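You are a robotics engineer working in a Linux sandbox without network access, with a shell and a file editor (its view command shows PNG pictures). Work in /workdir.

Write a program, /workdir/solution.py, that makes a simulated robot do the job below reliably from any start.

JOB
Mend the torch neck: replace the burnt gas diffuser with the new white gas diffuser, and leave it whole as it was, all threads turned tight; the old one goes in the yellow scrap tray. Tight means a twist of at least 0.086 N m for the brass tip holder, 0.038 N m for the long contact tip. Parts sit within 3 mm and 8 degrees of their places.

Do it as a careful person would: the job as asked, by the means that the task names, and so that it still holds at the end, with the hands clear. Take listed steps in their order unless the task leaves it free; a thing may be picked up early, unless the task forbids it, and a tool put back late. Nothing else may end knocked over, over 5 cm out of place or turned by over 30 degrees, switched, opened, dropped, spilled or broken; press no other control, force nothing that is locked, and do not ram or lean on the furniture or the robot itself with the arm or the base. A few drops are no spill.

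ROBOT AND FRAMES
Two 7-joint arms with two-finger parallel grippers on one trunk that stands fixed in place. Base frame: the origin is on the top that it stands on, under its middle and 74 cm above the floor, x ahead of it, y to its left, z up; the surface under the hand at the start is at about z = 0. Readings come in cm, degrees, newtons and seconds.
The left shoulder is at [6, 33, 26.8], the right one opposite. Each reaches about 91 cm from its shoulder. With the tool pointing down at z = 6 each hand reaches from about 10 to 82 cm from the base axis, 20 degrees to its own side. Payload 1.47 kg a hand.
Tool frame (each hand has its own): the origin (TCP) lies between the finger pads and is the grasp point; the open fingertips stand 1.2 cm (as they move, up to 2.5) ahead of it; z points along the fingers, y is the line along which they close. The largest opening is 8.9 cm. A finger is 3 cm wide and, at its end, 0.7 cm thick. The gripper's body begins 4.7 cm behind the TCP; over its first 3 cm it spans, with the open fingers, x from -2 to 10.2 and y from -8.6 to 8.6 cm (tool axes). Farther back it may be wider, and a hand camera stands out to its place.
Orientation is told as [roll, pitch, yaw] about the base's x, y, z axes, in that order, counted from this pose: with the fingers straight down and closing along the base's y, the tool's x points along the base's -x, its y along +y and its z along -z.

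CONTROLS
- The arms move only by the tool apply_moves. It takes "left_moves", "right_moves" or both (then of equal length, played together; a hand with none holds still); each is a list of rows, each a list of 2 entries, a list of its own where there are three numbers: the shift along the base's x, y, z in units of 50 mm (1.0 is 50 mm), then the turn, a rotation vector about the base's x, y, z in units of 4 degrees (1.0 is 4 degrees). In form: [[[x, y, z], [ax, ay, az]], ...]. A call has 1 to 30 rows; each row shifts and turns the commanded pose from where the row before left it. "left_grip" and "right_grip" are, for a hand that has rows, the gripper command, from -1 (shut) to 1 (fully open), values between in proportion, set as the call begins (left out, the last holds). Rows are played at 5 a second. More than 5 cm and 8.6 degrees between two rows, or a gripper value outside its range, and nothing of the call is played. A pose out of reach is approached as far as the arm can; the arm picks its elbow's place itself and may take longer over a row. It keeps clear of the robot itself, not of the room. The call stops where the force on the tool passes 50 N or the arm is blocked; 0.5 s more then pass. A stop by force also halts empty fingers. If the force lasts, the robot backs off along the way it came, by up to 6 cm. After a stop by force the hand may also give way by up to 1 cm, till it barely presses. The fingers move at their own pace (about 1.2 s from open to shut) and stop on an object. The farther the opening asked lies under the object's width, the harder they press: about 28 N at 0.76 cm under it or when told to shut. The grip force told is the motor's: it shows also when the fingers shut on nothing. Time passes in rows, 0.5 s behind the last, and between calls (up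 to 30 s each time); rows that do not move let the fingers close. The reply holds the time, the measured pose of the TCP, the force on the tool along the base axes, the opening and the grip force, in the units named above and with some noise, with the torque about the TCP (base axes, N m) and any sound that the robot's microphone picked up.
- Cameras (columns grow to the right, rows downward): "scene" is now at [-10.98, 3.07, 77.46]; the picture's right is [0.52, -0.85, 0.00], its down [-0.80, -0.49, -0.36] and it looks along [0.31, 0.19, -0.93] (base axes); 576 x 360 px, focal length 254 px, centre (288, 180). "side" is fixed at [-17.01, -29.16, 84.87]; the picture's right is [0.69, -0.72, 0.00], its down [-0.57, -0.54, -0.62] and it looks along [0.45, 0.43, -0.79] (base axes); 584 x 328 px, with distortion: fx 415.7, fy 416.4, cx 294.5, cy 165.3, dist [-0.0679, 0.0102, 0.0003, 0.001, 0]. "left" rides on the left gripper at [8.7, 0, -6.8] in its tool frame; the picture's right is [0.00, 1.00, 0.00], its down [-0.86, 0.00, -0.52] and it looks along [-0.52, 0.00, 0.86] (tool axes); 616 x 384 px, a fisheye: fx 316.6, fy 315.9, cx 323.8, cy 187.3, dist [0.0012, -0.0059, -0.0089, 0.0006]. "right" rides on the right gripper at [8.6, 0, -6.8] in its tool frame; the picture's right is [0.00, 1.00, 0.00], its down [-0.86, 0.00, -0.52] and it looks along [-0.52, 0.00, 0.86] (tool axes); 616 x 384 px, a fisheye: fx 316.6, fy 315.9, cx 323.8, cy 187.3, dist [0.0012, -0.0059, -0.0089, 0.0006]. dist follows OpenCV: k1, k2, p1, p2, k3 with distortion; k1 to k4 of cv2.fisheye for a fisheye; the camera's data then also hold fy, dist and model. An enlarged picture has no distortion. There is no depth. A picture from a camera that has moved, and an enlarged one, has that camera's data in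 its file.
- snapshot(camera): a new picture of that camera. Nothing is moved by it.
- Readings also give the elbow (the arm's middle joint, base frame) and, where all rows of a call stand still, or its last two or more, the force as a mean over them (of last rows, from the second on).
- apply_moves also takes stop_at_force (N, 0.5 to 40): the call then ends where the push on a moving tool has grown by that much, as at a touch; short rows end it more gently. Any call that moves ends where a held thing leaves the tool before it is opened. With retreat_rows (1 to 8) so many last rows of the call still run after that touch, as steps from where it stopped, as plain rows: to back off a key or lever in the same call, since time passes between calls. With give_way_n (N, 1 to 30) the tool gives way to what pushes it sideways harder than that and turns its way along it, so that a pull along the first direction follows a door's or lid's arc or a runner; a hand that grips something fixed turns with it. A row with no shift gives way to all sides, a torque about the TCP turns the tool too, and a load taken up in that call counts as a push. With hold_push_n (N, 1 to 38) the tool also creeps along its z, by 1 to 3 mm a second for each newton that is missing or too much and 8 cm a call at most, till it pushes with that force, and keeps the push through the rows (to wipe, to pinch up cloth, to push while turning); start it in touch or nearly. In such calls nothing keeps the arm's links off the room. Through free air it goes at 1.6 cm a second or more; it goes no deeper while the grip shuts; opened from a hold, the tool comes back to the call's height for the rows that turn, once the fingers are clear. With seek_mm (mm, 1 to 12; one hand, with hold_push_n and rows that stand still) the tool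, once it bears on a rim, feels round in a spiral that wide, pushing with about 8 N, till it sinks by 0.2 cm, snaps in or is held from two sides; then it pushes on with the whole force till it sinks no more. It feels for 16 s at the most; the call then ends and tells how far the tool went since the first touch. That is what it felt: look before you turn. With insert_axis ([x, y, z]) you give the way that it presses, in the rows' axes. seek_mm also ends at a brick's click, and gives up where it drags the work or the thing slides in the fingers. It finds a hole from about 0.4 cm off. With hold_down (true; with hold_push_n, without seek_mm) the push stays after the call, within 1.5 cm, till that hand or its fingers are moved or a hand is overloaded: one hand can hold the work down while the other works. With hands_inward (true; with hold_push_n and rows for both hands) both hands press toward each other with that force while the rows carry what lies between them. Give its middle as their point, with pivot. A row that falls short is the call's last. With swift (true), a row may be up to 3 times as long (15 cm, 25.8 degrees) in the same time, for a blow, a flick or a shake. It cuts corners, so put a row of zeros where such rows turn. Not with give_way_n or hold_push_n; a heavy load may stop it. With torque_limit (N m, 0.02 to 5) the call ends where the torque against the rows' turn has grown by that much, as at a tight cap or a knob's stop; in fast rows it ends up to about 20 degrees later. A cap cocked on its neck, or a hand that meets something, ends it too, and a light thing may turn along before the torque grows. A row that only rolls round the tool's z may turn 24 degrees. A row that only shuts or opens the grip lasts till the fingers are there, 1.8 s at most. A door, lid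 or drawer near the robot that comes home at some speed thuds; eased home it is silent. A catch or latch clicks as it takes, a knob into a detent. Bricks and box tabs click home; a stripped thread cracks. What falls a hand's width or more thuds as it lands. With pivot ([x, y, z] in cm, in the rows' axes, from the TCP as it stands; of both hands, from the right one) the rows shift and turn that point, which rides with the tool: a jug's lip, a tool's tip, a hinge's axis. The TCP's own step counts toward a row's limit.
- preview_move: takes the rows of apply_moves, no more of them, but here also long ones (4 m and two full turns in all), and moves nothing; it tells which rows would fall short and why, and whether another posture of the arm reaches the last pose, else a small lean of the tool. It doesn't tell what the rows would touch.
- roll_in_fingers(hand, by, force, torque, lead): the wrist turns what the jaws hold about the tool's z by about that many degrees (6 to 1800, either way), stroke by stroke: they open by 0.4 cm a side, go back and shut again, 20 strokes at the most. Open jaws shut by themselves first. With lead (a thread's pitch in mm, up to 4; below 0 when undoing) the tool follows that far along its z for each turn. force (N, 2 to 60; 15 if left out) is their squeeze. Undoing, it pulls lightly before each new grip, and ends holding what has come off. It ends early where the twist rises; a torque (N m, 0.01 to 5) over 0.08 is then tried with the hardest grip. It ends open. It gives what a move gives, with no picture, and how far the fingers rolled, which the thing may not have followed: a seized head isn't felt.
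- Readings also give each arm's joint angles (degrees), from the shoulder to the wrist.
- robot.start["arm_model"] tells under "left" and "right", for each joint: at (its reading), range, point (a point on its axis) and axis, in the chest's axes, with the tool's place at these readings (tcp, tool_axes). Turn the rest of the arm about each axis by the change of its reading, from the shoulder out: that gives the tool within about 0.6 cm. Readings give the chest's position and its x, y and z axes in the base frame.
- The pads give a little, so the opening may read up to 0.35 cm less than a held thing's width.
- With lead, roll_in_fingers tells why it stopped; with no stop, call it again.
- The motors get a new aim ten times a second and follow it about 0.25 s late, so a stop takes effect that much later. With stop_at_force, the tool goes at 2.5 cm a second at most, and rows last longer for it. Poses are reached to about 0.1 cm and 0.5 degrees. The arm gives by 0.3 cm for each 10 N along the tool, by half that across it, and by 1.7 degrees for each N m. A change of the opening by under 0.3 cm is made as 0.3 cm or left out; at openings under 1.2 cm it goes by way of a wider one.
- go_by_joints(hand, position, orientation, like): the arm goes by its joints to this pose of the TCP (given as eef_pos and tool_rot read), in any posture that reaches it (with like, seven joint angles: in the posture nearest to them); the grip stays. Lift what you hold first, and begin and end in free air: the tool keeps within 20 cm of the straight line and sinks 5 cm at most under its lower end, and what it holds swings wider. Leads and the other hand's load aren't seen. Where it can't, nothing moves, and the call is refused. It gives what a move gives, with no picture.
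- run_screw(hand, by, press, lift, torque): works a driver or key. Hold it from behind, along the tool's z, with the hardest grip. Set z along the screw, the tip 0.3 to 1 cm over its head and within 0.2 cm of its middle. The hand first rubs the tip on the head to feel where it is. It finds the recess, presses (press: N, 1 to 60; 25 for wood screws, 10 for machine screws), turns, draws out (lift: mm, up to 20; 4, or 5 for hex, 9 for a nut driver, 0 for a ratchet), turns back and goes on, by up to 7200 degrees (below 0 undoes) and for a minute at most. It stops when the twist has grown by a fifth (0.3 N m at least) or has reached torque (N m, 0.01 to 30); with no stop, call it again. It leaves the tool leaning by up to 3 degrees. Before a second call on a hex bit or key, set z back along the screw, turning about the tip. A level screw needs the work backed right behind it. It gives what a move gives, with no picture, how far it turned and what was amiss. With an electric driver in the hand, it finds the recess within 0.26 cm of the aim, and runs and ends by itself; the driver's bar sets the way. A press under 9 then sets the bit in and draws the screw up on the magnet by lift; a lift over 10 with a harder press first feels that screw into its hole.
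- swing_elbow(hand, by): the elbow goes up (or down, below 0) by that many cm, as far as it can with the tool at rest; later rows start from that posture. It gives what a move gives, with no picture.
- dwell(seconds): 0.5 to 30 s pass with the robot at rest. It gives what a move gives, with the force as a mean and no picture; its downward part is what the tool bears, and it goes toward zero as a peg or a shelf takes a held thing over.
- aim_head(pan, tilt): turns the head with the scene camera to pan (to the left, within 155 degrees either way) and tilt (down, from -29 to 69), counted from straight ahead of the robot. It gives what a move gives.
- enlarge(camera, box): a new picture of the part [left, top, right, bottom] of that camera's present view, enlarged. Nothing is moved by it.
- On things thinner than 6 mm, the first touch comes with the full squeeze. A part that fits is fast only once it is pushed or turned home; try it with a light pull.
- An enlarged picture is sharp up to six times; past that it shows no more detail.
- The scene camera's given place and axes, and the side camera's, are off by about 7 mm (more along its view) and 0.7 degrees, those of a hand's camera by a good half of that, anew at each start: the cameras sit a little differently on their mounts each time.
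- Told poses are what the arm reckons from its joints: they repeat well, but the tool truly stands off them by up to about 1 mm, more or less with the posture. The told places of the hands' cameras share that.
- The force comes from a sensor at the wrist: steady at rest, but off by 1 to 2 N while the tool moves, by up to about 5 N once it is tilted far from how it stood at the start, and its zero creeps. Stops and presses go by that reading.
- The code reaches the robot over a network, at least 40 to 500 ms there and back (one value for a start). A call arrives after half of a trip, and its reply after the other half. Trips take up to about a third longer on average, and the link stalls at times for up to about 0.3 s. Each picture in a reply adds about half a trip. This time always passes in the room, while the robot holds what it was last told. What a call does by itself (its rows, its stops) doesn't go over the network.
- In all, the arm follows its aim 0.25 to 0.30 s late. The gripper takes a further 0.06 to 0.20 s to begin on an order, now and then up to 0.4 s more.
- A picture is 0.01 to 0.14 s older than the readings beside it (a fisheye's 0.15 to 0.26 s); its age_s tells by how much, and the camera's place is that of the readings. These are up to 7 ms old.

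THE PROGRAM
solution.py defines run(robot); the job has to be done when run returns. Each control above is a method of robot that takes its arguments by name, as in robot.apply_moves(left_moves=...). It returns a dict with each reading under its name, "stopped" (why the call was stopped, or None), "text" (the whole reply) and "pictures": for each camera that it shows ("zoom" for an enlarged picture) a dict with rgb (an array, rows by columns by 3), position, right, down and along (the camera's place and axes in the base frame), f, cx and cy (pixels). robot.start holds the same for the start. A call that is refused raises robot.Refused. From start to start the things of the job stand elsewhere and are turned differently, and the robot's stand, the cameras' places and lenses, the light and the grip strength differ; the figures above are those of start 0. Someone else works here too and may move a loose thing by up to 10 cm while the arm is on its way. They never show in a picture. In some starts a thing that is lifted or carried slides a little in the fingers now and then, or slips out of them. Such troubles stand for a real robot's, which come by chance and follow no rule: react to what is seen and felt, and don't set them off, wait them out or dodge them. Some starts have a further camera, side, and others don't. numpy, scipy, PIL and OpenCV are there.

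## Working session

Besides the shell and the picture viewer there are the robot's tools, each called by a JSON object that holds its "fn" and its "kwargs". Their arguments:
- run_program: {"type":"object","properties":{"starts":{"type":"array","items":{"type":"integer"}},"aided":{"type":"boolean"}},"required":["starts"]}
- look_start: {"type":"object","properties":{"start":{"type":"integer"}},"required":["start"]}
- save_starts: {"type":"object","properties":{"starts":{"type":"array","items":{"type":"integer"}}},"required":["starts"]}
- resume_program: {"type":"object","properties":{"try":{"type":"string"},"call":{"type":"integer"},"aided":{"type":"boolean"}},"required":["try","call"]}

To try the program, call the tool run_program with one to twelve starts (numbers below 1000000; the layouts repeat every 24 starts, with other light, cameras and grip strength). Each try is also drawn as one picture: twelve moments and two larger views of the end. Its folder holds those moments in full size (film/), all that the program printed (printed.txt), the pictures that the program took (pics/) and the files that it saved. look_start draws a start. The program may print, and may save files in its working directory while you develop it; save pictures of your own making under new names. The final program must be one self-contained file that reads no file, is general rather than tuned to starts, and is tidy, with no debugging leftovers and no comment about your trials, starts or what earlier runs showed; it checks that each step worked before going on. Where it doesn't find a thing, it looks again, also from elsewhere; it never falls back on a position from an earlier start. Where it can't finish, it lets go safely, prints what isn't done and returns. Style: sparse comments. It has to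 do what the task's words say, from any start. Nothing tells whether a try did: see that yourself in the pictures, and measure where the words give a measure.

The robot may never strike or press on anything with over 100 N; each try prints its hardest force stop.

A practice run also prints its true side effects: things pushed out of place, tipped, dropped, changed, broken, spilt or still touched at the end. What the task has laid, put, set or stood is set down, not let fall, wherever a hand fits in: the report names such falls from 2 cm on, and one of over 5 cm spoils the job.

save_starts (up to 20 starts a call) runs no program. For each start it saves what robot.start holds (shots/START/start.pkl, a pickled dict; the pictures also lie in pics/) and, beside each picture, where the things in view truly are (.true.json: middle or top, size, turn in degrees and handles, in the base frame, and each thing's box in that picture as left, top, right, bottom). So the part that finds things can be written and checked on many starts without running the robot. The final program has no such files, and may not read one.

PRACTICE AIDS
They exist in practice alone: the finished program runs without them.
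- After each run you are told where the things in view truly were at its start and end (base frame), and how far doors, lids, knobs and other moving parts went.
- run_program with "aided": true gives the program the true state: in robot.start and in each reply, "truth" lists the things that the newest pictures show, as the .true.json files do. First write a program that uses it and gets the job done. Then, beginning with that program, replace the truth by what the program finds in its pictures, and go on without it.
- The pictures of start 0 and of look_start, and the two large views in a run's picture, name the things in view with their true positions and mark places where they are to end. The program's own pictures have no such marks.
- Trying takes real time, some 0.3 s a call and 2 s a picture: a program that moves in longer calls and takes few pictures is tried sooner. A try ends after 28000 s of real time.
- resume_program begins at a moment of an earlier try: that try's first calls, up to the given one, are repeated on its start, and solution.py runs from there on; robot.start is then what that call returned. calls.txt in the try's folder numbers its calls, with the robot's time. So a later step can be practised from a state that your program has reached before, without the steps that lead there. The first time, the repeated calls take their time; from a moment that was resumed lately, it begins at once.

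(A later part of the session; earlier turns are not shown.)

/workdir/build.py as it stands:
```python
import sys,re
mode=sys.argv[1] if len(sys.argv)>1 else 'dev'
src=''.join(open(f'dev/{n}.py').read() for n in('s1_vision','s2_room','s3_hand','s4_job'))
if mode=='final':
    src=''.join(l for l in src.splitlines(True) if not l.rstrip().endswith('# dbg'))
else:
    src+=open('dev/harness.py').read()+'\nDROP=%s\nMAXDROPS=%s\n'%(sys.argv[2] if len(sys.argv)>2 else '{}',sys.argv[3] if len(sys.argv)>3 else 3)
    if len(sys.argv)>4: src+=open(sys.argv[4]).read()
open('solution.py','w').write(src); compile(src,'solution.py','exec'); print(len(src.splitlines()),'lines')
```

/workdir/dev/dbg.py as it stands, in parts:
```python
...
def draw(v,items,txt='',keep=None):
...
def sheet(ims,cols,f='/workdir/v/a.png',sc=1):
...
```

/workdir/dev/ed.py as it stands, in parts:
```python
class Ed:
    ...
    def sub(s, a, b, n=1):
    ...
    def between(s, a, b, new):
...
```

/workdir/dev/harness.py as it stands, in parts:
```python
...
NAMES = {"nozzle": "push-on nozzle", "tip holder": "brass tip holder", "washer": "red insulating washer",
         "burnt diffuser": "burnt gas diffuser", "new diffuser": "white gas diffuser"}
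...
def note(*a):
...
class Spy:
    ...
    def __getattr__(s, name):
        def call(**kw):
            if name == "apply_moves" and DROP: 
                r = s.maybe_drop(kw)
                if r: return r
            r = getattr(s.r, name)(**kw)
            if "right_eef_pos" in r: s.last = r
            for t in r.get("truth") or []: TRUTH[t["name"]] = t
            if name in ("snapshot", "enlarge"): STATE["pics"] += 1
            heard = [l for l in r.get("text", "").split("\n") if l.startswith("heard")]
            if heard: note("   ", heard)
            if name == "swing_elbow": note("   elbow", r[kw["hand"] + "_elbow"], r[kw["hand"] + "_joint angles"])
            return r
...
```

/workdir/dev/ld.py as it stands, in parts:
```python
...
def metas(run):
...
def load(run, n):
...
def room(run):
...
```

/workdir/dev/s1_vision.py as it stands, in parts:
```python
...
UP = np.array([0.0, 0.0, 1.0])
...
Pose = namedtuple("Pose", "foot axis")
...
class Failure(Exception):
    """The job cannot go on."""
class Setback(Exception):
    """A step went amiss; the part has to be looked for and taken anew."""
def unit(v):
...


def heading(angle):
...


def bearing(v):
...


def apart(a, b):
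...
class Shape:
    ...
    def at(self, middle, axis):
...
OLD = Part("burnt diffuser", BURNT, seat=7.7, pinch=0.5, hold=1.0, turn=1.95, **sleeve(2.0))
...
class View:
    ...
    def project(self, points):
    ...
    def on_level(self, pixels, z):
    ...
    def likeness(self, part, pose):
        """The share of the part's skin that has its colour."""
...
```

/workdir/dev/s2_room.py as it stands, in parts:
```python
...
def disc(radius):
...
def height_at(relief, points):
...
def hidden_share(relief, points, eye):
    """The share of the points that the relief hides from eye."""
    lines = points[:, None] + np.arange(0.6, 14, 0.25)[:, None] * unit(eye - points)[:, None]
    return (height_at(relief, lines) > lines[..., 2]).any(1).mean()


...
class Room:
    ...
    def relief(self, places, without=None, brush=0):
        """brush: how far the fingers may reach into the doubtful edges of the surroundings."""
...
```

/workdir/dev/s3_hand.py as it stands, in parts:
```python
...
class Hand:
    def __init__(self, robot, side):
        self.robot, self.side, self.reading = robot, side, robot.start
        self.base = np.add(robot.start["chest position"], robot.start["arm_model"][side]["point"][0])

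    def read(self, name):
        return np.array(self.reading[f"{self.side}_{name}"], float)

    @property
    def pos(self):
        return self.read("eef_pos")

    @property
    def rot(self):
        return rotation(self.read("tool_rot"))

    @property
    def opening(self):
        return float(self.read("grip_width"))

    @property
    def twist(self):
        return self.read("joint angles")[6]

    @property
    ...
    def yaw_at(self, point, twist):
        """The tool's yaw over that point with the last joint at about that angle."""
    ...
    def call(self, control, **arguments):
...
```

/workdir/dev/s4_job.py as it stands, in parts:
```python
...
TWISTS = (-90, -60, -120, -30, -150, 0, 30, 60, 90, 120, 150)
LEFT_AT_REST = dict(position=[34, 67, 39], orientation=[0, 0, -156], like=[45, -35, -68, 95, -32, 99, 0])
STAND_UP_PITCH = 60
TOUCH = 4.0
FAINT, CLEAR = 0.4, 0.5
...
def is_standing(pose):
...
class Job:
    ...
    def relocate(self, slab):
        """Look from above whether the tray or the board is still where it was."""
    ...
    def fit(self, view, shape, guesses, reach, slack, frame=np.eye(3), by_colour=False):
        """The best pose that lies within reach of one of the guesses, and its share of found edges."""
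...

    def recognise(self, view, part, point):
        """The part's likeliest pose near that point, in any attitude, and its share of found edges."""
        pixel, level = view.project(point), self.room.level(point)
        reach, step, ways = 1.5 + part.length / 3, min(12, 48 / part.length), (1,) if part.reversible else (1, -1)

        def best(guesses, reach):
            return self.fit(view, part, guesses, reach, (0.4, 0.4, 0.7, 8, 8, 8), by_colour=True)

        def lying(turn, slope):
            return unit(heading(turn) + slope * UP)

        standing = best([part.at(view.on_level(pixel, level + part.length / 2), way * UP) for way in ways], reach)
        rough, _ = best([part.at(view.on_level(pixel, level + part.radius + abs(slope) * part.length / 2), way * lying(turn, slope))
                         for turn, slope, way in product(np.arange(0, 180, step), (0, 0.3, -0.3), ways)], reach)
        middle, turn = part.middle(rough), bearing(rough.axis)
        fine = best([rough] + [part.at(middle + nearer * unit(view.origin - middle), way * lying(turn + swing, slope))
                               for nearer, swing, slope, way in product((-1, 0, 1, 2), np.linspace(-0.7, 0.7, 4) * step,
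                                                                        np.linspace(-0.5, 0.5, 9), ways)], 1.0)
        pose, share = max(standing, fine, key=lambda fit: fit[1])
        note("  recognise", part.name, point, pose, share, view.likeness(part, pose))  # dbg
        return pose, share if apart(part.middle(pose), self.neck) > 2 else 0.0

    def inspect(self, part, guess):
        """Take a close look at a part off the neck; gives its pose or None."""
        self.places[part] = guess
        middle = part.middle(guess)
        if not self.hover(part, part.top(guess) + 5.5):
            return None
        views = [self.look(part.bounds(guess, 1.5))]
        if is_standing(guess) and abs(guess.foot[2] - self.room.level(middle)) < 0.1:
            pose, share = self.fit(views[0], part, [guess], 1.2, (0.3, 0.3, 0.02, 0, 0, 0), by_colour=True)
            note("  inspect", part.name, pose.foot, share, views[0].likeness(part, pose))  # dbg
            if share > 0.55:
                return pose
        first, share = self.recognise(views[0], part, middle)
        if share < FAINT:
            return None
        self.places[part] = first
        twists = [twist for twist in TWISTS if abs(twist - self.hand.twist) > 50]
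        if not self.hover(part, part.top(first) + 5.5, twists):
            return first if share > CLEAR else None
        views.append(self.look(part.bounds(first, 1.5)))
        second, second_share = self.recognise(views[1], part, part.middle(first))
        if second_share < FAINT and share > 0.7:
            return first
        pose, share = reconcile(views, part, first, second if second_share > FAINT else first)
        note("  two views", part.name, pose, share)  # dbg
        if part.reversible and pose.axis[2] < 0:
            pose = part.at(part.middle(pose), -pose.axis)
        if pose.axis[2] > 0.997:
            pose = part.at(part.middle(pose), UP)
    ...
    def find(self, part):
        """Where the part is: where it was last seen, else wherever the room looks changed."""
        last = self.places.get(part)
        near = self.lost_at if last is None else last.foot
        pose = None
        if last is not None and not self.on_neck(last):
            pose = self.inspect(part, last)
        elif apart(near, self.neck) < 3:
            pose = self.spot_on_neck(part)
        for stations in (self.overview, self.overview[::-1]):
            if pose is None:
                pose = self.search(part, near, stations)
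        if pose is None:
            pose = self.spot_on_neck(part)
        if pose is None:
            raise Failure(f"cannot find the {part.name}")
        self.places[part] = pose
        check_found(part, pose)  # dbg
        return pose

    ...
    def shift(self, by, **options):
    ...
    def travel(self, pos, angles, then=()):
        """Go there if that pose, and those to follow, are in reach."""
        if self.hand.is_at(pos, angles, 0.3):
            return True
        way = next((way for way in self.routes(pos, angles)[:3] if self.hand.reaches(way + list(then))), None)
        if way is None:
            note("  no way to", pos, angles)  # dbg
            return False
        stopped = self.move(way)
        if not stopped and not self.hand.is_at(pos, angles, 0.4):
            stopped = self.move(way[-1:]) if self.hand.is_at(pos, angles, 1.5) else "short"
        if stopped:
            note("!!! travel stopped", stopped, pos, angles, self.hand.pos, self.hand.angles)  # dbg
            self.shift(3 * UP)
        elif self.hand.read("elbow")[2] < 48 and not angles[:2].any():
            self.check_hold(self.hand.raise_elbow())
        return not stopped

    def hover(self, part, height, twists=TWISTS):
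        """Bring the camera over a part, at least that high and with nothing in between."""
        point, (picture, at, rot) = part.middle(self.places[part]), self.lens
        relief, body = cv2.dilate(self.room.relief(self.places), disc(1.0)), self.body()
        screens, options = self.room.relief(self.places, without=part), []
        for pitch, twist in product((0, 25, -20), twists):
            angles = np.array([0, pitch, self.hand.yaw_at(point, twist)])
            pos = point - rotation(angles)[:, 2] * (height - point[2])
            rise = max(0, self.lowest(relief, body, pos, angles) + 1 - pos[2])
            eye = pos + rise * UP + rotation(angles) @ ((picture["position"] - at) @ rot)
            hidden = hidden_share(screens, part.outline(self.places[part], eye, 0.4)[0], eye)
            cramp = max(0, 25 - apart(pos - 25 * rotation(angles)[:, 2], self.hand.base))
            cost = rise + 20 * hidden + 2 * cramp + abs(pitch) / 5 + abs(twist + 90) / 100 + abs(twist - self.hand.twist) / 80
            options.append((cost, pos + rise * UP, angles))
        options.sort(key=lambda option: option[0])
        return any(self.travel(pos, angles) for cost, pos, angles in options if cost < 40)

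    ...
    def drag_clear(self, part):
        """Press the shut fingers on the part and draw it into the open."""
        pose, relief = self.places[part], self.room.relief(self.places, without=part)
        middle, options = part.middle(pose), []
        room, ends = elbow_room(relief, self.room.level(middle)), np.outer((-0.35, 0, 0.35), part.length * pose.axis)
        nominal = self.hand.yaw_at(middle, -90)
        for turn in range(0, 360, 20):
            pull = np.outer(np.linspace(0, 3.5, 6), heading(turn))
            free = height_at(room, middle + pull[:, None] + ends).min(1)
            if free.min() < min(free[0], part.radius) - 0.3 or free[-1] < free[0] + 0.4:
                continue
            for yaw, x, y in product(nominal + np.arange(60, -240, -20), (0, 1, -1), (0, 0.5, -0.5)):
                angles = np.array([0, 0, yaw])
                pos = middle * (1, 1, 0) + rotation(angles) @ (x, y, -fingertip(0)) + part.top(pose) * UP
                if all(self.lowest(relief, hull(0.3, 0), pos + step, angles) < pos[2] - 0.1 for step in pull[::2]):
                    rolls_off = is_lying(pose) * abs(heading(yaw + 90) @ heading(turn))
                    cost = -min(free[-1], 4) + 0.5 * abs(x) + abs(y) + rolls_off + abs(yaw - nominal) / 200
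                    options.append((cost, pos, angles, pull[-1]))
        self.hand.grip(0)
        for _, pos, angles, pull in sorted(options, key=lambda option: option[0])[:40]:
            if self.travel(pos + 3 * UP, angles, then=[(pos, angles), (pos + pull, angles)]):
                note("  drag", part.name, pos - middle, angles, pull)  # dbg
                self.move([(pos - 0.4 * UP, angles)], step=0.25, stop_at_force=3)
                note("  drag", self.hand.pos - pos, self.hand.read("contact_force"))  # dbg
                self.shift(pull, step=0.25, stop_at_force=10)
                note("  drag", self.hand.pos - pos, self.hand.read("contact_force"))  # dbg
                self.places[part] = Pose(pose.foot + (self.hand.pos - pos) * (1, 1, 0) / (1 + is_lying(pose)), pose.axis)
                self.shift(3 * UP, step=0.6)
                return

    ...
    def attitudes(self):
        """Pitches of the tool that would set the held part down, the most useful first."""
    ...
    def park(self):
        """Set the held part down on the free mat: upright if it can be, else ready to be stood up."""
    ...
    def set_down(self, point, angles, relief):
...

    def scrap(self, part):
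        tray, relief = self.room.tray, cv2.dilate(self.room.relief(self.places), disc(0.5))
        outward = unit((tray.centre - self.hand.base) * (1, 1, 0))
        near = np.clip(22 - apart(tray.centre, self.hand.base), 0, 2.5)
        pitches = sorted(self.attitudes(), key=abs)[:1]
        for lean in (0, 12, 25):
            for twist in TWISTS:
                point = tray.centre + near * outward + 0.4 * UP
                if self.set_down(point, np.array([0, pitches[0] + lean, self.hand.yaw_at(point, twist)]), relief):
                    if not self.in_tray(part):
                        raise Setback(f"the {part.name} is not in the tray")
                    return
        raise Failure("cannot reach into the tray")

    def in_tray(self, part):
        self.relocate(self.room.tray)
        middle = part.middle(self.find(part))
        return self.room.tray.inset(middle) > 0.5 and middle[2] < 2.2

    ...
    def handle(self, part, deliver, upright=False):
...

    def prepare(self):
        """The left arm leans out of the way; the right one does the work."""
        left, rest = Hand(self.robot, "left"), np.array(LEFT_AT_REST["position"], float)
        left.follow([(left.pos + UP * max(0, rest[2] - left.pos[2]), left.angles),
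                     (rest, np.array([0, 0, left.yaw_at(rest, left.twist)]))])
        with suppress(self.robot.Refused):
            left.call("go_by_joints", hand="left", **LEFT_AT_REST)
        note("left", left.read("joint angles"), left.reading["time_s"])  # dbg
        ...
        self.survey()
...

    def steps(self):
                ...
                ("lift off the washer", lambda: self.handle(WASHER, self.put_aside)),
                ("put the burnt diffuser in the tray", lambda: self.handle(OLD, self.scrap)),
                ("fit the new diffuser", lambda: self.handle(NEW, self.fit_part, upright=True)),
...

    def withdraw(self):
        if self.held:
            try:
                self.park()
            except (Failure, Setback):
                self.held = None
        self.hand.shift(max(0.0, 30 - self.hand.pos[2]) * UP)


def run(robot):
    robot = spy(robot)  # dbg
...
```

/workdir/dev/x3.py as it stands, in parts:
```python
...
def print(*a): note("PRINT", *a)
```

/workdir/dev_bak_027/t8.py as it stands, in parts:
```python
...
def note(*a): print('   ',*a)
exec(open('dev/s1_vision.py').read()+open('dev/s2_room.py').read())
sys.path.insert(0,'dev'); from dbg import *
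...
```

```bash
cd /workdir && python3 - <<'E'
import sys; sys.path.insert(0,'dev')
from ed import Ed
h=Ed('s3_hand.py')
h.sub('''    @property
    def twist(self):
        return self.read("joint angles")[6]
''','''    @property
    def flipped(self):
        """Whether the wrist is bent the other way than usual."""
        return self.read("joint angles")[5] < 0

    @property
    def twist(self):
        return self.read("joint angles")[6] - 180 * self.flipped
''')
r=Ed('s2_room.py')
r.sub('''    return (height_at(relief, lines) > lines[..., 2]).any(1).mean()''','''    return (height_at(relief, lines) > lines[..., 2]).any(1).sum() / max(1, len(points))''')
j=Ed('s4_job.py')
j.sub('''STAND_UP_PITCH = 60
''','''RIGHT_AT_EASE = dict(position=[28, -56, 33], orientation=[0, 0, -136], like=[-46, -15, 0, 110, 0, 85, -90])
STAND_UP_PITCH = 60
''')
j.sub('''        last = self.places.get(part)
        near =''','''        self.unflip()
        last = self.places.get(part)
        near =''')
j.sub('''    def hover(self, part''','''    def unflip(self):
        """A steep lean can flip the wrist, which costs reach: turn it back, away from everything."""
        pos = np.array(RIGHT_AT_EASE["position"], float)
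        if self.hand.flipped and any(self.travel(pos - lower * UP, np.array([0, 0, self.hand.yaw_at(pos, -90)])) for lower in (0, 8)):
            with suppress(self.robot.Refused):
                self.hand.call("go_by_joints", hand="right", **RIGHT_AT_EASE)
            note("UNFLIP", self.hand.read("joint angles"), self.hand.reading["text"][-200:])  # dbg

    def hover(self, part''')
j.between('''    def recognise(self, view, part, point):''','''    def inspect(''','''    def recognise(self, view, part, point, hints=()):
        """The part's likeliest pose near that point, in any attitude, and its share of found edges."""
        pixel, level = view.project(point), self.room.level(point)
        reach, step = 1.5 + part.length / 3, min(12, 48 / part.length)
        ways = (1,) if part.reversible else (1, -1)

        def best(guesses, reach):
            return self.fit(view, part, guesses, reach, (0.4, 0.4, 0.7, 8, 8, 8), by_colour=True)

        def resting(axis):
            height = abs(axis[2]) * part.length / 2 + np.hypot(*axis[:2]) * part.radius
            return part.at(view.on_level(pixel, level + height), axis)

        def variants(pose):
            middle, turn, slope = part.middle(pose), bearing(pose.axis), np.clip(pose.axis[2], -0.4, 0.4)
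            return [pose] + [
                part.at(middle + nearer * unit(view.origin - middle), way * unit(heading(turn + swing) + (slope + rise) * UP))
                for nearer, swing, rise, way in product((-1, 0, 1, 2), np.linspace(-0.7, 0.7, 4) * step,
                                                        np.linspace(-0.5, 0.5, 9), ways)]

        standing = best([resting(way * UP) for way in ways], reach)
        rough, _ = best([resting(way * unit(heading(turn) + slope * UP))
                         for turn, slope, way in product(np.arange(0, 180, step), (0, 0.3, -0.3, 0.7, -0.7), ways)], reach)
        fits = [best(variants(pose), 1.0) for pose in (rough, *hints) if not is_standing(pose)]
        pose, share = max([standing] + fits, key=lambda fit: fit[1])
        note("  recognise", part.name, point, pose, share, view.likeness(part, pose))  # dbg
        return pose, share if apart(part.middle(pose), self.neck) > 2 else 0.0

''')
j.sub("self.recognise(views[0], part, middle)","self.recognise(views[0], part, middle, [guess])")
j.sub("self.recognise(views[1], part, part.middle(first))","self.recognise(views[1], part, part.middle(first), [first])")
j.sub('''                self.shift(pull, step=0.25, stop_at_force=10)
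''','''                self.shift(pull, step=0.25, hold_push_n=6)
''')
j.between('''    def scrap(self, part):''','''    def in_tray(''','''    def scrap(self, part):
        tray, pitch = self.room.tray, min(self.attitudes(), key=abs, default=0.0)
        for lean, twist in product((0, 12, 25), TWISTS):
            outward = unit((tray.centre - self.hand.base) * (1, 1, 0))
            point = tray.centre + np.clip(22 - apart(tray.centre, self.hand.base), 0, 2.5) * outward + 0.4 * UP
            angles = np.array([0, pitch + lean, self.hand.yaw_at(point, twist)])
            if self.set_down(point, angles, cv2.dilate(self.room.relief(self.places), disc(0.5))):
                if not self.in_tray(part):
                    raise Setback(f"the {part.name} is not in the tray")
                return
        raise Failure("cannot reach into the tray")

''')
j.sub('''        else:
            self.shift(3 * UP)
            return False
''','''        else:
            self.shift(3 * UP)
            self.relocate(self.room.tray)
            return False
''')
j.sub('''    def prepare(self):''','''    def discard(self):
        try:
            self.handle(OLD, self.scrap)
        except Failure:
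            if self.held or not self.in_tray(OLD):
                raise

    def prepare(self):''')
j.sub('''lambda: self.handle(OLD, self.scrap)),''','''self.discard),''')
j.between('''    def withdraw(self):''','''def run(robot):''','''    def withdraw(self):
        """Put down what is still held and lift the hand clear."""
        with suppress(Failure, Setback, self.robot.Refused):
            if self.held:
                self.park()
        self.hand.shift(max(0.0, 30 - self.hand.pos[2]) * UP)


''')
H=Ed('harness.py')
H.sub('''            if "right_eef_pos" in r: s.last = r
''','''            if "right_eef_pos" in r:
                a, b = s.last["right_joint angles"], r["right_joint angles"]
                if a[5] * b[5] < 0 or abs(a[0] - b[0]) > 100: note("FLIP", name, s.last["right_eef_pos"], s.last["right_tool_rot"], a, "->", r["right_eef_pos"], r["right_tool_rot"], b)
                s.last = r
''')
E
python3 build.py dev "{}" 0 dev/x3.py && python3 dev/t6.py 6 032_start31:30 31:33 31:40 31:41 31:50 31:60
```

```text
1628 lines
start31 30 nozzle 0.65 0.88 1.7s [ 0.  -0.1 -0. ] 124 124
start31 33 nozzle 0.52 0.75 1.7s [-0.1 -0.1 -0.1] 124 125
start31 40 nozzle 0.88 1.00 2.0s [ 0.  -0.  -0.3] 124 123
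start31 41 nozzle 0.39 1.00 1.6s [0.7 0.8 0.6] 124 55
start31 50 nozzle 0.52 0.75 1.7s [-0.1 -0.1 -0.1] 124 125
start31 60 nozzle 0.40 1.00 1.6s [0.7 0.8 0.6] 124 55
```

```bash
cd /workdir && nproc && cat > dev/t11.py <<'E'
from ld import *
import os, collections
from multiprocessing import Pool
P={p.name:p for p in(S.NOZZLE,S.HOLDER,S.WASHER,S.OLD,S.NEW)}
def work(run):
    import cv2; cv2.setNumThreads(1)
    R=room(run); out=[]; M=metas(run)
    if R is None: return out
    L=[]
    for l in open(f'runs/{run}/log.txt'):
        k=re.match(r'\[ *(\d+)\] +recognise ([a-z ]+?) \[(.*?)\] \[(.*?)\]\^\[(.*?)\] ([\d.]+)',l)
        if k: L.append(k)
    for k in L[::int(os.environ.get('EV',3))]:
        n=int(k[1]); v,j,m=load(run,n); j.room=R; part=P[k[2]]; pt=np.array(k[3].split(),float)
        tr=m['truth'].get(S.NAMES[part.name])
        if not tr: continue
        def err(pose): return np.linalg.norm(pose.foot+pose.axis*(0.8 if part is S.HOLDER else part.length/2)-tr[0])
        old=S.Pose(np.array(k[4].split(),float),np.array(k[5].split(),float))
        pose,sh=j.recognise(v,part,pt)
        out.append((run,n,part.name,S.apart(pt,tr[0])<2+part.length/3,err(old),float(k[6]),err(pose),sh))
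    return out
if __name__=='__main__':
    res=sum(Pool(int(os.environ.get('NP',4))).map(work,sys.argv[1:]),[])
    C=collections.Counter()
    for run,n,name,near,e0,s0,e1,s1 in res:
        f=lambda e,s:('good' if e<1 else 'wrong') if s>.4 else 'none'
        C[name,bool(near),f(e0,s0),f(e1,s1)]+=1
        if near and f(e1,s1)!='good': print(run,n,name,round(e0,1),s0,round(e1,1),round(s1,2))
    for k in sorted(C): print(k,C[k])
E
OMP_NUM_THREADS=1 OPENBLAS_NUM_THREADS=1 NP=$(nproc) timeout 560 python3 dev/t11.py $(ls runs | grep "^031\|032_start[23]")
```

```text
2
031_start30 36 nozzle 2.0 0.39 2.0 0.39
031_start30 44 nozzle 6.1 0.0 6.1 0.0
031_start30 110 washer 0.8 0.68 2.0 0.66
031_start30 116 washer 0.8 0.28 1.2 0.22
031_start30 140 washer 0.8 0.21 1.1 0.2
031_start30 164 washer 0.2 0.2 1.0 0.17
031_start36 15 nozzle 0.1 0.78 1.9 0.81
031_start41 94 washer 0.7 0.27 1.1 0.27
031_start47 63 washer 0.8 0.27 0.5 0.24
031_start47 76 washer 0.4 0.28 0.6 0.25
031_start72 15 nozzle 1.5 0.51 1.5 0.51
031_start72 54 tip holder 3.6 0.28 1.7 0.58
031_start72 73 tip holder 4.8 0.3 1.7 0.58
032_start31 41 nozzle 1.2 0.18 1.2 0.39
032_start31 60 nozzle 0.9 0.15 1.2 0.4
032_start31 68 tip holder 1.9 0.61 2.2 0.68
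032_start37 28 nozzle 2.2 0.46 1.0 0.37
032_start37 47 tip holder 0.5 0.67 1.4 0.64
('burnt diffuser', False, 'none', 'none') 15
('burnt diffuser', True, 'good', 'good') 40
('new diffuser', False, 'none', 'none') 10
('new diffuser', False, 'none', 'wrong') 1
('new diffuser', True, 'good', 'good') 23
('nozzle', False, 'none', 'none') 9
('nozzle', False, 'wrong', 'none') 1
('nozzle', False, 'wrong', 'wrong') 2
('nozzle', True, 'good', 'good') 24
('nozzle', True, 'good', 'wrong') 1
('nozzle', True, 'none', 'good') 1
('nozzle', True, 'none', 'none') 3
('nozzle', True, 'none', 'wrong') 1
('nozzle', True, 'wrong', 'none') 1
('nozzle', True, 'wrong', 'wrong') 1
('tip holder', False, 'none', 'none') 15
('tip holder', False, 'wrong', 'wrong') 2
('tip holder', True, 'good', 'good') 41
('tip holder', True, 'good', 'wrong') 1
('tip holder', True, 'none', 'good') 3
('tip holder', True, 'none', 'wrong') 2
('tip holder', True, 'wrong', 'good') 1
('tip holder', True, 'wrong', 'wrong') 1
('washer', False, 'none', 'none') 32
('washer', True, 'good', 'good') 15
('washer', True, 'good', 'wrong') 1
('washer', True, 'none', 'none') 6
```

```bash
cd /workdir && python3 build.py dev "{'nozzle':0.3,'tip holder':0.3,'washer':0.3,'new diffuser':0.4,'burnt diffuser':0.4}" 2
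```

```text
1595 lines
```

{"fn": "run_program", "kwargs": {"starts": [24,27,28,29,32,33,34,35], "aided": true}}

```text
start 24: the program ran to its end; ended at 844 s after 483 calls; force stops 0; side effects: none; picture: runs/033_start24/film.png
truly, at the start (base frame, cm): white gas diffuser middle [29.0, 26.3, 1.9], turned -94.0 degrees; long contact tip middle [24.5, 8.0, 12.9], turned -90.0 degrees; push-on nozzle middle [24.5, 8.0, 10.5], turned -90.0 degrees; scrap tray top [23.8, -7.9, 0.4], turned -64.0 degrees; spares board middle [29.0, 26.3, 0.9], turned -94.0 degrees; leaflet middle [50.6, 2.8, 12.8], turned -81.0 degrees; contact tip box middle [53.5, 40.0, 1.4], turned -90.0 degrees; torch neck stand middle [24.5, 8.0, 5.6], turned -90.0 degrees; gas nozzle box middle [61.5, 40.0, 1.8], turned -90.0 degrees; yellow scrap tray middle [23.8, -7.9, 1.4], turned -64.0 degrees
truly, at the end (base frame, cm): white gas diffuser middle [24.5, 8.0, 8.7], turned -78.0 degrees; long contact tip middle [24.5, 8.0, 12.9], turned -62.0 degrees; push-on nozzle middle [24.5, 8.0, 10.5], turned -48.0 degrees; burnt gas diffuser middle [23.7, -8.0, 1.4], turned -119.0 degrees; scrap tray top [23.8, -7.9, 0.4], turned -64.0 degrees; torch neck stand middle [24.5, 8.0, 5.6], turned -90.0 degrees; yellow scrap tray middle [23.8, -7.9, 1.4], turned -64.0 degrees; leaflet middle [50.6, 2.8, 12.8], turned -81.0 degrees; orange spatter blanket middle [24.4, 58.9, 2.3], its own corners [[22.6, 60.0, 0.1], [19.7, 45.6, 2.7], [24.0, 57.9, 6.7], [31.9, 74.5, 0.6]], 24% lying open; blanket weight middle [32.3, 78.5, 2.3], turned -90.0 degrees; blanket weight middle [25.1, 79.3, 2.3], turned -90.0 degrees; spares board middle [29.0, 26.3, 0.9], turned -94.0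 degrees; blanket weight middle [17.8, 78.5, 2.3], turned -90.0 degrees
Trying again: the burnt diffuser slipped out of the fingers.
Trying again: the nozzle slipped out of the fingers.
Done: the new diffuser is in the neck and the burnt one in the tray.
CHECK ok [-0.1 -0.1  0. ] t 844.1 pics 102 drops 2

start 27: the program ran to its end; ended at 849 s after 470 calls; force stops 0; side effects: none; picture: runs/033_start27/film.png
truly, at the start (base frame, cm): white gas diffuser middle [26.0, 25.8, 1.9], turned -79.0 degrees; long contact tip middle [24.5, 8.0, 12.9], turned -90.0 degrees; push-on nozzle middle [24.5, 8.0, 10.5], turned -90.0 degrees; scrap tray top [23.8, -8.2, 0.4], turned -91.0 degrees; leaflet middle [49.9, 8.5, 12.8], turned -83.0 degrees; spares board middle [26.0, 25.8, 0.9], turned -79.0 degrees; contact tip box middle [53.5, 40.0, 1.4], turned -90.0 degrees; torch neck stand middle [24.5, 8.0, 5.6], turned -90.0 degrees; yellow scrap tray middle [23.8, -8.2, 1.4], turned -91.0 degrees; gas nozzle box middle [61.5, 40.0, 1.8], turned -90.0 degrees; orange spatter blanket middle [24.5, 58.9, 2.3], its own corners [[22.6, 60.0, 0.1], [19.7, 45.6, 2.7], [24.0, 57.9, 6.7], [31.9, 74.5, 0.6]], 24% lying open
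truly, at the end (base frame, cm): white gas diffuser middle [24.5, 8.0, 8.7], turned -64.0 degrees; long contact tip middle [24.5, 8.0, 12.9], turned 59.0 degrees; push-on nozzle middle [24.5, 8.0, 10.5], turned -89.0 degrees; burnt gas diffuser middle [23.8, -8.1, 1.4], turned -121.0 degrees; scrap tray top [23.8, -8.2, 0.4], turned -91.0 degrees; torch neck stand middle [24.5, 8.0, 5.6], turned -90.0 degrees; yellow scrap tray middle [23.8, -8.2, 1.4], turned -91.0 degrees; leaflet middle [49.9, 8.5, 12.8], turned -83.0 degrees; orange spatter blanket middle [24.5, 58.9, 2.3], its own corners [[22.6, 60.0, 0.1], [19.7, 45.6, 2.7], [24.0, 57.9, 6.7], [31.9, 74.5, 0.6]], 24% lying open; blanket weight middle [32.4, 78.5, 2.3], turned -90.0 degrees; blanket weight middle [25.1, 79.3, 2.3], turned -90.0 degrees; spares board middle [26.0, 25.8, 0.9], turned -79.0 degrees; blanket weight middle [17.9, 78.5, 2.3], turned -90.0 degrees
Trying again: the tip holder slipped out of the fingers.
Trying again: the tip holder slipped out of the fingers.
Trying again: the washer slipped out of the fingers.
Done: the new diffuser is in the neck and the burnt one in the tray.
CHECK ok [0.  0.1 0. ] t 848.5 pics 81 drops 2

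start 28: the program ran to its end; ended at 677 s after 354 calls; force stops 0; side effects: none; picture: runs/033_start28/film.png
truly, at the start (base frame, cm): white gas diffuser middle [26.3, 14.5, 1.9], turned -109.0 degrees; long contact tip middle [24.5, -2.0, 12.9], turned -90.0 degrees; push-on nozzle middle [24.5, -2.0, 10.5], turned -90.0 degrees; scrap tray top [25.4, -20.0, 0.4], turned -97.0 degrees; leaflet middle [50.3, -3.1, 12.8], turned -103.0 degrees; spares board middle [26.3, 14.5, 0.9], turned -109.0 degrees; torch neck stand middle [24.5, -2.0, 5.6], turned -90.0 degrees; yellow scrap tray middle [25.4, -20.0, 1.4], turned -97.0 degrees; contact tip box middle [53.5, 30.0, 1.4], turned -90.0 degrees
truly, at the end (base frame, cm): white gas diffuser middle [24.5, -1.9, 8.7], turned -98.0 degrees; long contact tip middle [24.5, -2.0, 12.9], turned -81.0 degrees; push-on nozzle middle [24.5, -1.9, 10.5], turned -87.0 degrees; burnt gas diffuser middle [25.3, -19.9, 1.4], turned -145.0 degrees; scrap tray top [25.4, -20.0, 0.4], turned -97.0 degrees; torch neck stand middle [24.5, -2.0, 5.6], turned -90.0 degrees; yellow scrap tray middle [25.4, -20.0, 1.4], turned -97.0 degrees; leaflet middle [50.3, -3.1, 12.8], turned -103.0 degrees; blanket weight middle [32.3, 68.5, 2.3], turned -90.0 degrees; blanket weight middle [25.1, 69.3, 2.3], turned -90.0 degrees; spares board middle [26.3, 14.5, 0.9], turned -109.0 degrees; blanket weight middle [17.8, 68.5, 2.3], turned -90.0 degrees; weight rack middle [21.5, 77.5, 0.9], turned -90.0 degrees; orange spatter blanket middle [24.5, 48.9, 2.3], its own corners [[22.6, 50.0, 0.1], [19.7, 35.6, 2.7], [24.0, 47.9, 6.7], [31.9, 64.5, 0.6]], 24% lying open; blanket weight middle [10.6, 69.3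, 2.3], turned -90.0 degrees
Trying again: the burnt diffuser slipped out of the fingers.
Done: the new diffuser is in the neck and the burnt one in the tray.
CHECK ok [-0.1  0.1  0. ] t 676.5 pics 62 drops 1

start 29: the program ran to its end; ended at 812 s after 436 calls; force stops 0; side effects: none; picture: runs/033_start29/film.png
truly, at the start (base frame, cm): white gas diffuser middle [24.4, 25.2, 1.9], turned -120.0 degrees; long contact tip middle [24.5, 8.0, 12.9], turned -90.0 degrees; push-on nozzle middle [24.5, 8.0, 10.5], turned -90.0 degrees; scrap tray top [23.6, -11.7, 0.4], turned -51.0 degrees; leaflet middle [46.4, 9.4, 12.8], turned -94.0 degrees; contact tip box middle [53.5, 40.0, 1.4], turned -90.0 degrees; spares board middle [24.4, 25.2, 0.9], turned -120.0 degrees; torch neck stand middle [24.5, 8.0, 5.6], turned -90.0 degrees; gas nozzle box middle [61.5, 40.0, 1.8], turned -90.0 degrees; yellow scrap tray middle [23.6, -11.7, 1.4], turned -51.0 degrees; orange spatter blanket middle [24.5, 58.9, 2.3], its own corners [[22.6, 60.0, 0.1], [19.7, 45.6, 2.7], [24.0, 57.9, 6.7], [31.9, 74.5, 0.6]], 24% lying open
truly, at the end (base frame, cm): white gas diffuser middle [24.5, 8.1, 8.7], turned -108.0 degrees; long contact tip middle [24.5, 8.0, 12.9], turned 41.0 degrees; push-on nozzle middle [24.5, 8.0, 10.5], turned -89.0 degrees; burnt gas diffuser middle [23.6, -11.7, 1.4], turned -125.0 degrees; scrap tray top [23.6, -11.7, 0.4], turned -51.0 degrees; torch neck stand middle [24.5, 8.0, 5.6], turned -90.0 degrees; yellow scrap tray middle [23.6, -11.7, 1.4], turned -51.0 degrees; leaflet middle [46.4, 9.4, 12.8], turned -94.0 degrees; orange spatter blanket middle [24.5, 58.9, 2.3], its own corners [[22.6, 60.0, 0.1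], [19.7, 45.6, 2.7], [24.0, 57.9, 6.7], [31.9, 74.5, 0.6]], 24% lying open; blanket weight middle [32.4, 78.5, 2.3], turned -90.0 degrees; blanket weight middle [25.1, 79.3, 2.3], turned -90.0 degrees; spares board middle [24.4, 25.2, 0.9], turned -120.0 degrees; blanket weight middle [17.9, 78.5, 2.3], turned -90.0 degrees
Trying again: the tip holder slipped out of the fingers.
Trying again: the washer slipped out of the fingers.
Done: the new diffuser is in the neck and the burnt one in the tray.
CHECK ok [0. 0. 0.] t 811.9 pics 71 drops 2

start 32: the program ran to its end; ended at 1017 s after 415 calls; force stops 0; side effects: none; picture: runs/033_start32/film.png
truly, at the start (base frame, cm): white gas diffuser middle [27.2, 12.8, 1.9], turned -82.0 degrees; long contact tip middle [24.5, -2.0, 12.9], turned -90.0 degrees; push-on nozzle middle [24.5, -2.0, 10.5], turned -90.0 degrees; scrap tray top [23.1, -20.0, 0.4], turned -110.0 degrees; leaflet middle [46.5, 3.0, 12.8], turned -92.0 degrees; yellow scrap tray middle [23.1, -20.0, 1.4], turned -110.0 degrees; torch neck stand middle [24.5, -2.0, 5.6], turned -90.0 degrees; spares board middle [27.2, 12.8, 0.9], turned -82.0 degrees
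truly, at the end (base frame, cm): white gas diffuser middle [24.5, -2.1, 8.7], turned -71.0 degrees; long contact tip middle [24.5, -2.0, 12.9], turned -37.0 degrees; push-on nozzle middle [24.5, -2.0, 10.5], turned -87.0 degrees; burnt gas diffuser middle [22.2, -17.0, 1.4], turned -129.0 degrees; scrap tray top [23.1, -20.0, 0.4], turned -110.0 degrees; torch neck stand middle [24.5, -2.0, 5.6], turned -90.0 degrees; yellow scrap tray middle [23.1, -20.0, 1.4], turned -110.0 degrees; leaflet middle [46.5, 3.0, 12.8], turned -92.0 degrees; blanket weight middle [32.3, 68.5, 2.3], turned -90.0 degrees; blanket weight middle [25.1, 69.3, 2.3], turned -90.0 degrees; spares board middle [27.2, 12.8, 0.9], turned -82.0 degrees; blanket weight middle [17.8, 68.5, 2.3], turned -90.0 degrees; weight rack middle [21.5, 77.5, 0.9], turned -90.0 degrees; orange spatter blanket middle [24.5, 48.9, 2.3], its own corners [[22.6, 50.0, 0.1], [19.7, 35.6, 2.7], [24.0, 47.9, 6.7], [31.9, 64.5, 0.6]], 24% lying open; blanket weight middle [10.6, 69.3, 2.3], turned -90.0 degrees
Trying again: the nozzle slipped out of the fingers.
Trying again: the washer slipped out of the fingers.
Done: the new diffuser is in the neck and the burnt one in the tray.
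CHECK ok [-0.9  3.   0. ] t 1016.4 pics 65 drops 2

start 33: the program ran to its end; ended at 766 s after 385 calls; force stops 0; side effects: none; picture: runs/033_start33/film.png
truly, at the start (base frame, cm): white gas diffuser middle [23.6, 15.9, 1.9], turned -108.0 degrees; long contact tip middle [24.5, -2.0, 12.9], turned -90.0 degrees; push-on nozzle middle [24.5, -2.0, 10.5], turned -90.0 degrees; scrap tray top [25.2, -19.5, 0.4], turned -70.0 degrees; leaflet middle [50.4, -3.4, 12.8], turned -109.0 degrees; yellow scrap tray middle [25.2, -19.5, 1.4], turned -70.0 degrees; spares board middle [23.6, 15.9, 0.9], turned -108.0 degrees; torch neck stand middle [24.5, -2.0, 5.6], turned -90.0 degrees; contact tip box middle [53.5, 30.0, 1.4], turned -90.0 degrees
truly, at the end (base frame, cm): white gas diffuser middle [24.6, -2.0, 8.7], turned -99.0 degrees; long contact tip middle [24.5, -2.0, 12.9], turned -42.0 degrees; push-on nozzle middle [24.6, -1.9, 10.5], turned -87.0 degrees; burnt gas diffuser middle [25.2, -19.5, 1.4], turned -132.0 degrees; scrap tray top [25.2, -19.5, 0.4], turned -70.0 degrees; torch neck stand middle [24.5, -2.0, 5.6], turned -90.0 degrees; yellow scrap tray middle [25.2, -19.5, 1.4], turned -70.0 degrees; leaflet middle [50.4, -3.4, 12.8], turned -109.0 degrees; blanket weight middle [32.3, 68.5, 2.3], turned -90.0 degrees; blanket weight middle [25.1, 69.3, 2.3], turned -90.0 degrees; spares board middle [23.6, 15.9, 0.9], turned -108.0 degrees; blanket weight middle [17.8, 68.5, 2.3], turned -90.0 degrees; weight rack middle [21.5, 77.5, 0.9], turned -90.0 degrees; orange spatter blanket middle [24.5, 48.9, 2.3], its own corners [[22.6, 50.0, 0.1], [19.7, 35.6, 2.7], [24.0, 47.9, 6.7], [31.9, 64.5, 0.6]],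 24% lying open; blanket weight middle [10.6, 69.3, 2.3], turned -90.0 degrees
Trying again: the washer slipped out of the fingers.
Trying again: the washer slipped out of the fingers.
Done: the new diffuser is in the neck and the burnt one in the tray.
CHECK ok [0. 0. 0.] t 765.5 pics 74 drops 2

start 34: the program ran to its end; ended at 63 s after 36 calls; force stops 0; side effects: none; picture: runs/033_start34/film.png
truly, at the start (base frame, cm): white gas diffuser middle [25.6, 7.6, 1.9], turned -86.0 degrees; long contact tip middle [24.5, -7.0, 12.9], turned -90.0 degrees; push-on nozzle middle [24.5, -7.0, 10.5], turned -90.0 degrees; scrap tray top [22.3, -27.5, 0.4], turned -80.0 degrees; leaflet middle [48.3, -9.4, 12.8], turned -94.0 degrees; spares board middle [25.6, 7.6, 0.9], turned -86.0 degrees; torch neck stand middle [24.5, -7.0, 5.6], turned -90.0 degrees; yellow scrap tray middle [22.3, -27.5, 1.4], turned -80.0 degrees; contact tip box middle [53.5, 25.0, 1.4], turned -90.0 degrees; gas nozzle box middle [61.5, 25.0, 1.8], turned -90.0 degrees
truly, at the end (base frame, cm): white gas diffuser middle [25.6, 7.6, 1.9], turned -86.0 degrees; long contact tip middle [24.5, -7.0, 12.9], turned -90.0 degrees; push-on nozzle middle [24.5, -7.0, 10.5], turned -90.0 degrees; scrap tray top [22.3, -27.5, 0.4], turned -80.0 degrees; torch neck stand middle [24.5, -7.0, 5.6], turned -90.0 degrees; leaflet middle [48.3, -9.4, 12.8], turned -94.0 degrees; spares board middle [25.6, 7.6, 0.9], turned -86.0 degrees; yellow scrap tray middle [22.3, -27.5, 1.4], turned -80.0 degrees; blanket weight middle [32.4, 63.5, 2.3], turned -90.0 degrees; blanket weight middle [25.1, 64.3, 2.3], turned -90.0 degrees; weight rack middle [21.5, 72.5, 0.9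], turned -90.0 degrees; orange spatter blanket middle [24.5, 43.9, 2.3], its own corners [[22.6, 45.0, 0.1], [19.7, 30.6, 2.7], [24.0, 42.9, 6.7], [31.9, 59.5, 0.6]], 24% lying open
Stopped: cannot see the nozzle on the neck. Not done: find the neck, the tray and the spares board; pull off the nozzle; unscrew the tip holder; lift off the washer; put the burnt diffuser in the tray; fit the new diffuser; fit the washer; screw the tip holder tight; turn the contact tip tight; push on the nozzle.

start 35: the program ran to its end; ended at 55 s after 37 calls; force stops 0; side effects: none; picture: runs/033_start35/film.png
truly, at the start (base frame, cm): white gas diffuser middle [28.5, 7.9, 1.9], turned -94.0 degrees; long contact tip middle [24.5, -7.0, 12.9], turned -90.0 degrees; push-on nozzle middle [24.5, -7.0, 10.5], turned -90.0 degrees; scrap tray top [24.2, -24.6, 0.4], turned -108.0 degrees; leaflet middle [50.2, -4.1, 12.8], turned -86.0 degrees; yellow scrap tray middle [24.2, -24.6, 1.4], turned -108.0 degrees; spares board middle [28.5, 7.9, 0.9], turned -94.0 degrees; torch neck stand middle [24.5, -7.0, 5.6], turned -90.0 degrees; contact tip box middle [53.5, 25.0, 1.4], turned -90.0 degrees
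truly, at the end (base frame, cm): white gas diffuser middle [28.5, 7.9, 1.9], turned -94.0 degrees; long contact tip middle [24.5, -7.0, 12.9], turned -90.0 degrees; push-on nozzle middle [24.5, -7.0, 10.5], turned -90.0 degrees; scrap tray top [24.2, -24.6, 0.4], turned -108.0 degrees; torch neck stand middle [24.5, -7.0, 5.6], turned -90.0 degrees; leaflet middle [50.2, -4.1, 12.8], turned -86.0 degrees; spares board middle [28.5, 7.9, 0.9], turned -94.0 degrees; yellow scrap tray middle [24.2, -24.6, 1.4], turned -108.0 degrees; blanket weight middle [32.4, 63.5, 2.3], turned -90.0 degrees; blanket weight middle [25.1, 64.3, 2.3], turned -90.0 degrees; blanket weight middle [17.9, 63.5, 2.3], turned -90.0 degrees; weight rack middle [21.5, 72.5, 0.9], turned -90.0 degrees; orange spatter blanket middle [24.5, 43.9, 2.3], its own corners [[22.6, 45.0, 0.1], [19.7, 30.6, 2.7], [24.0, 42.9, 6.7], [31.9, 59.5, 0.6]], 24% lying open
Stopped: cannot see the nozzle on the neck. Not done: find the neck, the tray and the spares board; pull off the nozzle; unscrew the tip holder; lift off the washer; put the burnt diffuser in the tray; fit the new diffuser; fit the washer; screw the tip holder tight; turn the contact tip tight; push on the nozzle.
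```

```bash
cd /workdir && for r in 34 35; do grep "cal \|slab\|no way\|leaflet" runs/033_start$r/log.txt | cut -c1-200; done; cat dev/dbg.py | head -40; python3 - <<'E'
import sys; sys.path.insert(0,'dev')
from ld import *
ims=[]
for r in('033_start34','033_start35'):
    for n in (5,6,8,9):
        v,j,m=load(r,n); ims.append(draw(v,[],f'{r} {n}'))
sheet(ims,4,sc=.45)
E
```

```text
[  4] slab blue stand [(array([24.558, -7.392, 90.   ]), np.float64(1.26)), (array([24.751, -6.566, 90.   ]), np.float64(1.43)), (array([24.515, -8.272,  0.   ]), np.float64(1.62))]
[  4] slab spares board [(array([25.74 ,  7.574,  4.4  ]), np.float64(1.53)), (array([25.69 ,  6.578,  2.712]), np.float64(2.19))]
[  4] slab yellow tray [(array([ 22.556, -28.217,  10.   ]), np.float64(3.09)), (array([ 22.699, -27.623,  10.   ]), np.float64(3.54)), (array([ 22.108, -28.427,  10.   ]), np.float64(3.92))]
[  4] leaflet -4.00 38.90 -27.56 14.80
[  5] cal [25.728 -7.25  13.174] 0.59
[  6] cal [24.999 -6.783 14.452] 0.31
[  7] cal [24.999 -7.722 14.447] 0.35
[  8] cal [24.788 -7.363 14.305] 0.33
[  9] cal [24.478 -7.446 14.357] 0.29
[ 10] cal [24.12  -7.201 14.299] 0.29
[ 11] cal [23.215 -7.227 13.316] 0.47
[ 12] cal [24.747 -7.379 14.298] 0.31
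[  4] slab blue stand [(array([24.685, -7.047,  1.142]), np.float64(0.38)), (array([24.6  , -6.047,  1.672]), np.float64(0.68)), (array([24.695, -6.502,  1.592]), np.float64(0.8))]
[  4] slab spares board [(array([28.634,  8.265, 86.33 ]), np.float64(0.29)), (array([28.704,  8.777, 86.269]), np.float64(0.42))]
[  4] slab yellow tray [(array([ 24.521, -24.309,  72.307]), np.float64(0.41)), (array([ 24.496, -24.481,  72.061]), np.float64(0.75)), (array([ 24.495, -24.809,  71.444]), np.float64(1.54))]
[  4] leaflet 4.00 40.91 -29.47 15.90
[  5] cal [24.138 -6.603 15.284] 1.00
[  6] cal [24.486 -6.979 14.514] 0.36
[  7] cal [24.235 -6.413 14.947] 0.42
[  8] cal [25.087 -6.565 14.085] 0.41
[  9] cal [24.809 -7.47  14.103] 0.34
[ 10] cal [24.899 -7.082 15.271] 0.98
[ 11] cal [24.906 -7.099 15.287] 1.00
[ 12] cal [25.193 -7.028 14.105] 0.38
import numpy as np, cv2
from PIL import Image
np.set_printoptions(precision=3,suppress=True,linewidth=160)
def draw(v,items,txt='',keep=None):
    im=v.rgb.copy()
    for sh,po in items:
        _,px,n=v.trace(sh,po,keep=keep)
        for p in px: cv2.circle(im,(int(round(p[0]*16)),int(round(p[1]*16))),20,(255,0,255),-1,cv2.LINE_AA,4)
    cv2.putText(im,txt,(4,22),0,.7,(255,0,0),2); return im
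def sheet(ims,cols,f='/workdir/v/a.png',sc=1):
    ims=[cv2.resize(i,None,fx=sc,fy=sc,interpolation=cv2.INTER_AREA) for i in ims]
    h=max(i.shape[0] for i in ims); w=max(i.shape[1] for i in ims); W=np.zeros((h*((len(ims)+cols-1)//cols),w*cols,3),'u1')
    for k,i in enumerate(ims): W[k//cols*h:k//cols*h+i.shape[0],k%cols*w:k%cols*w+i.shape[1]]=i
    Image.fromarray(W).save(f)
```

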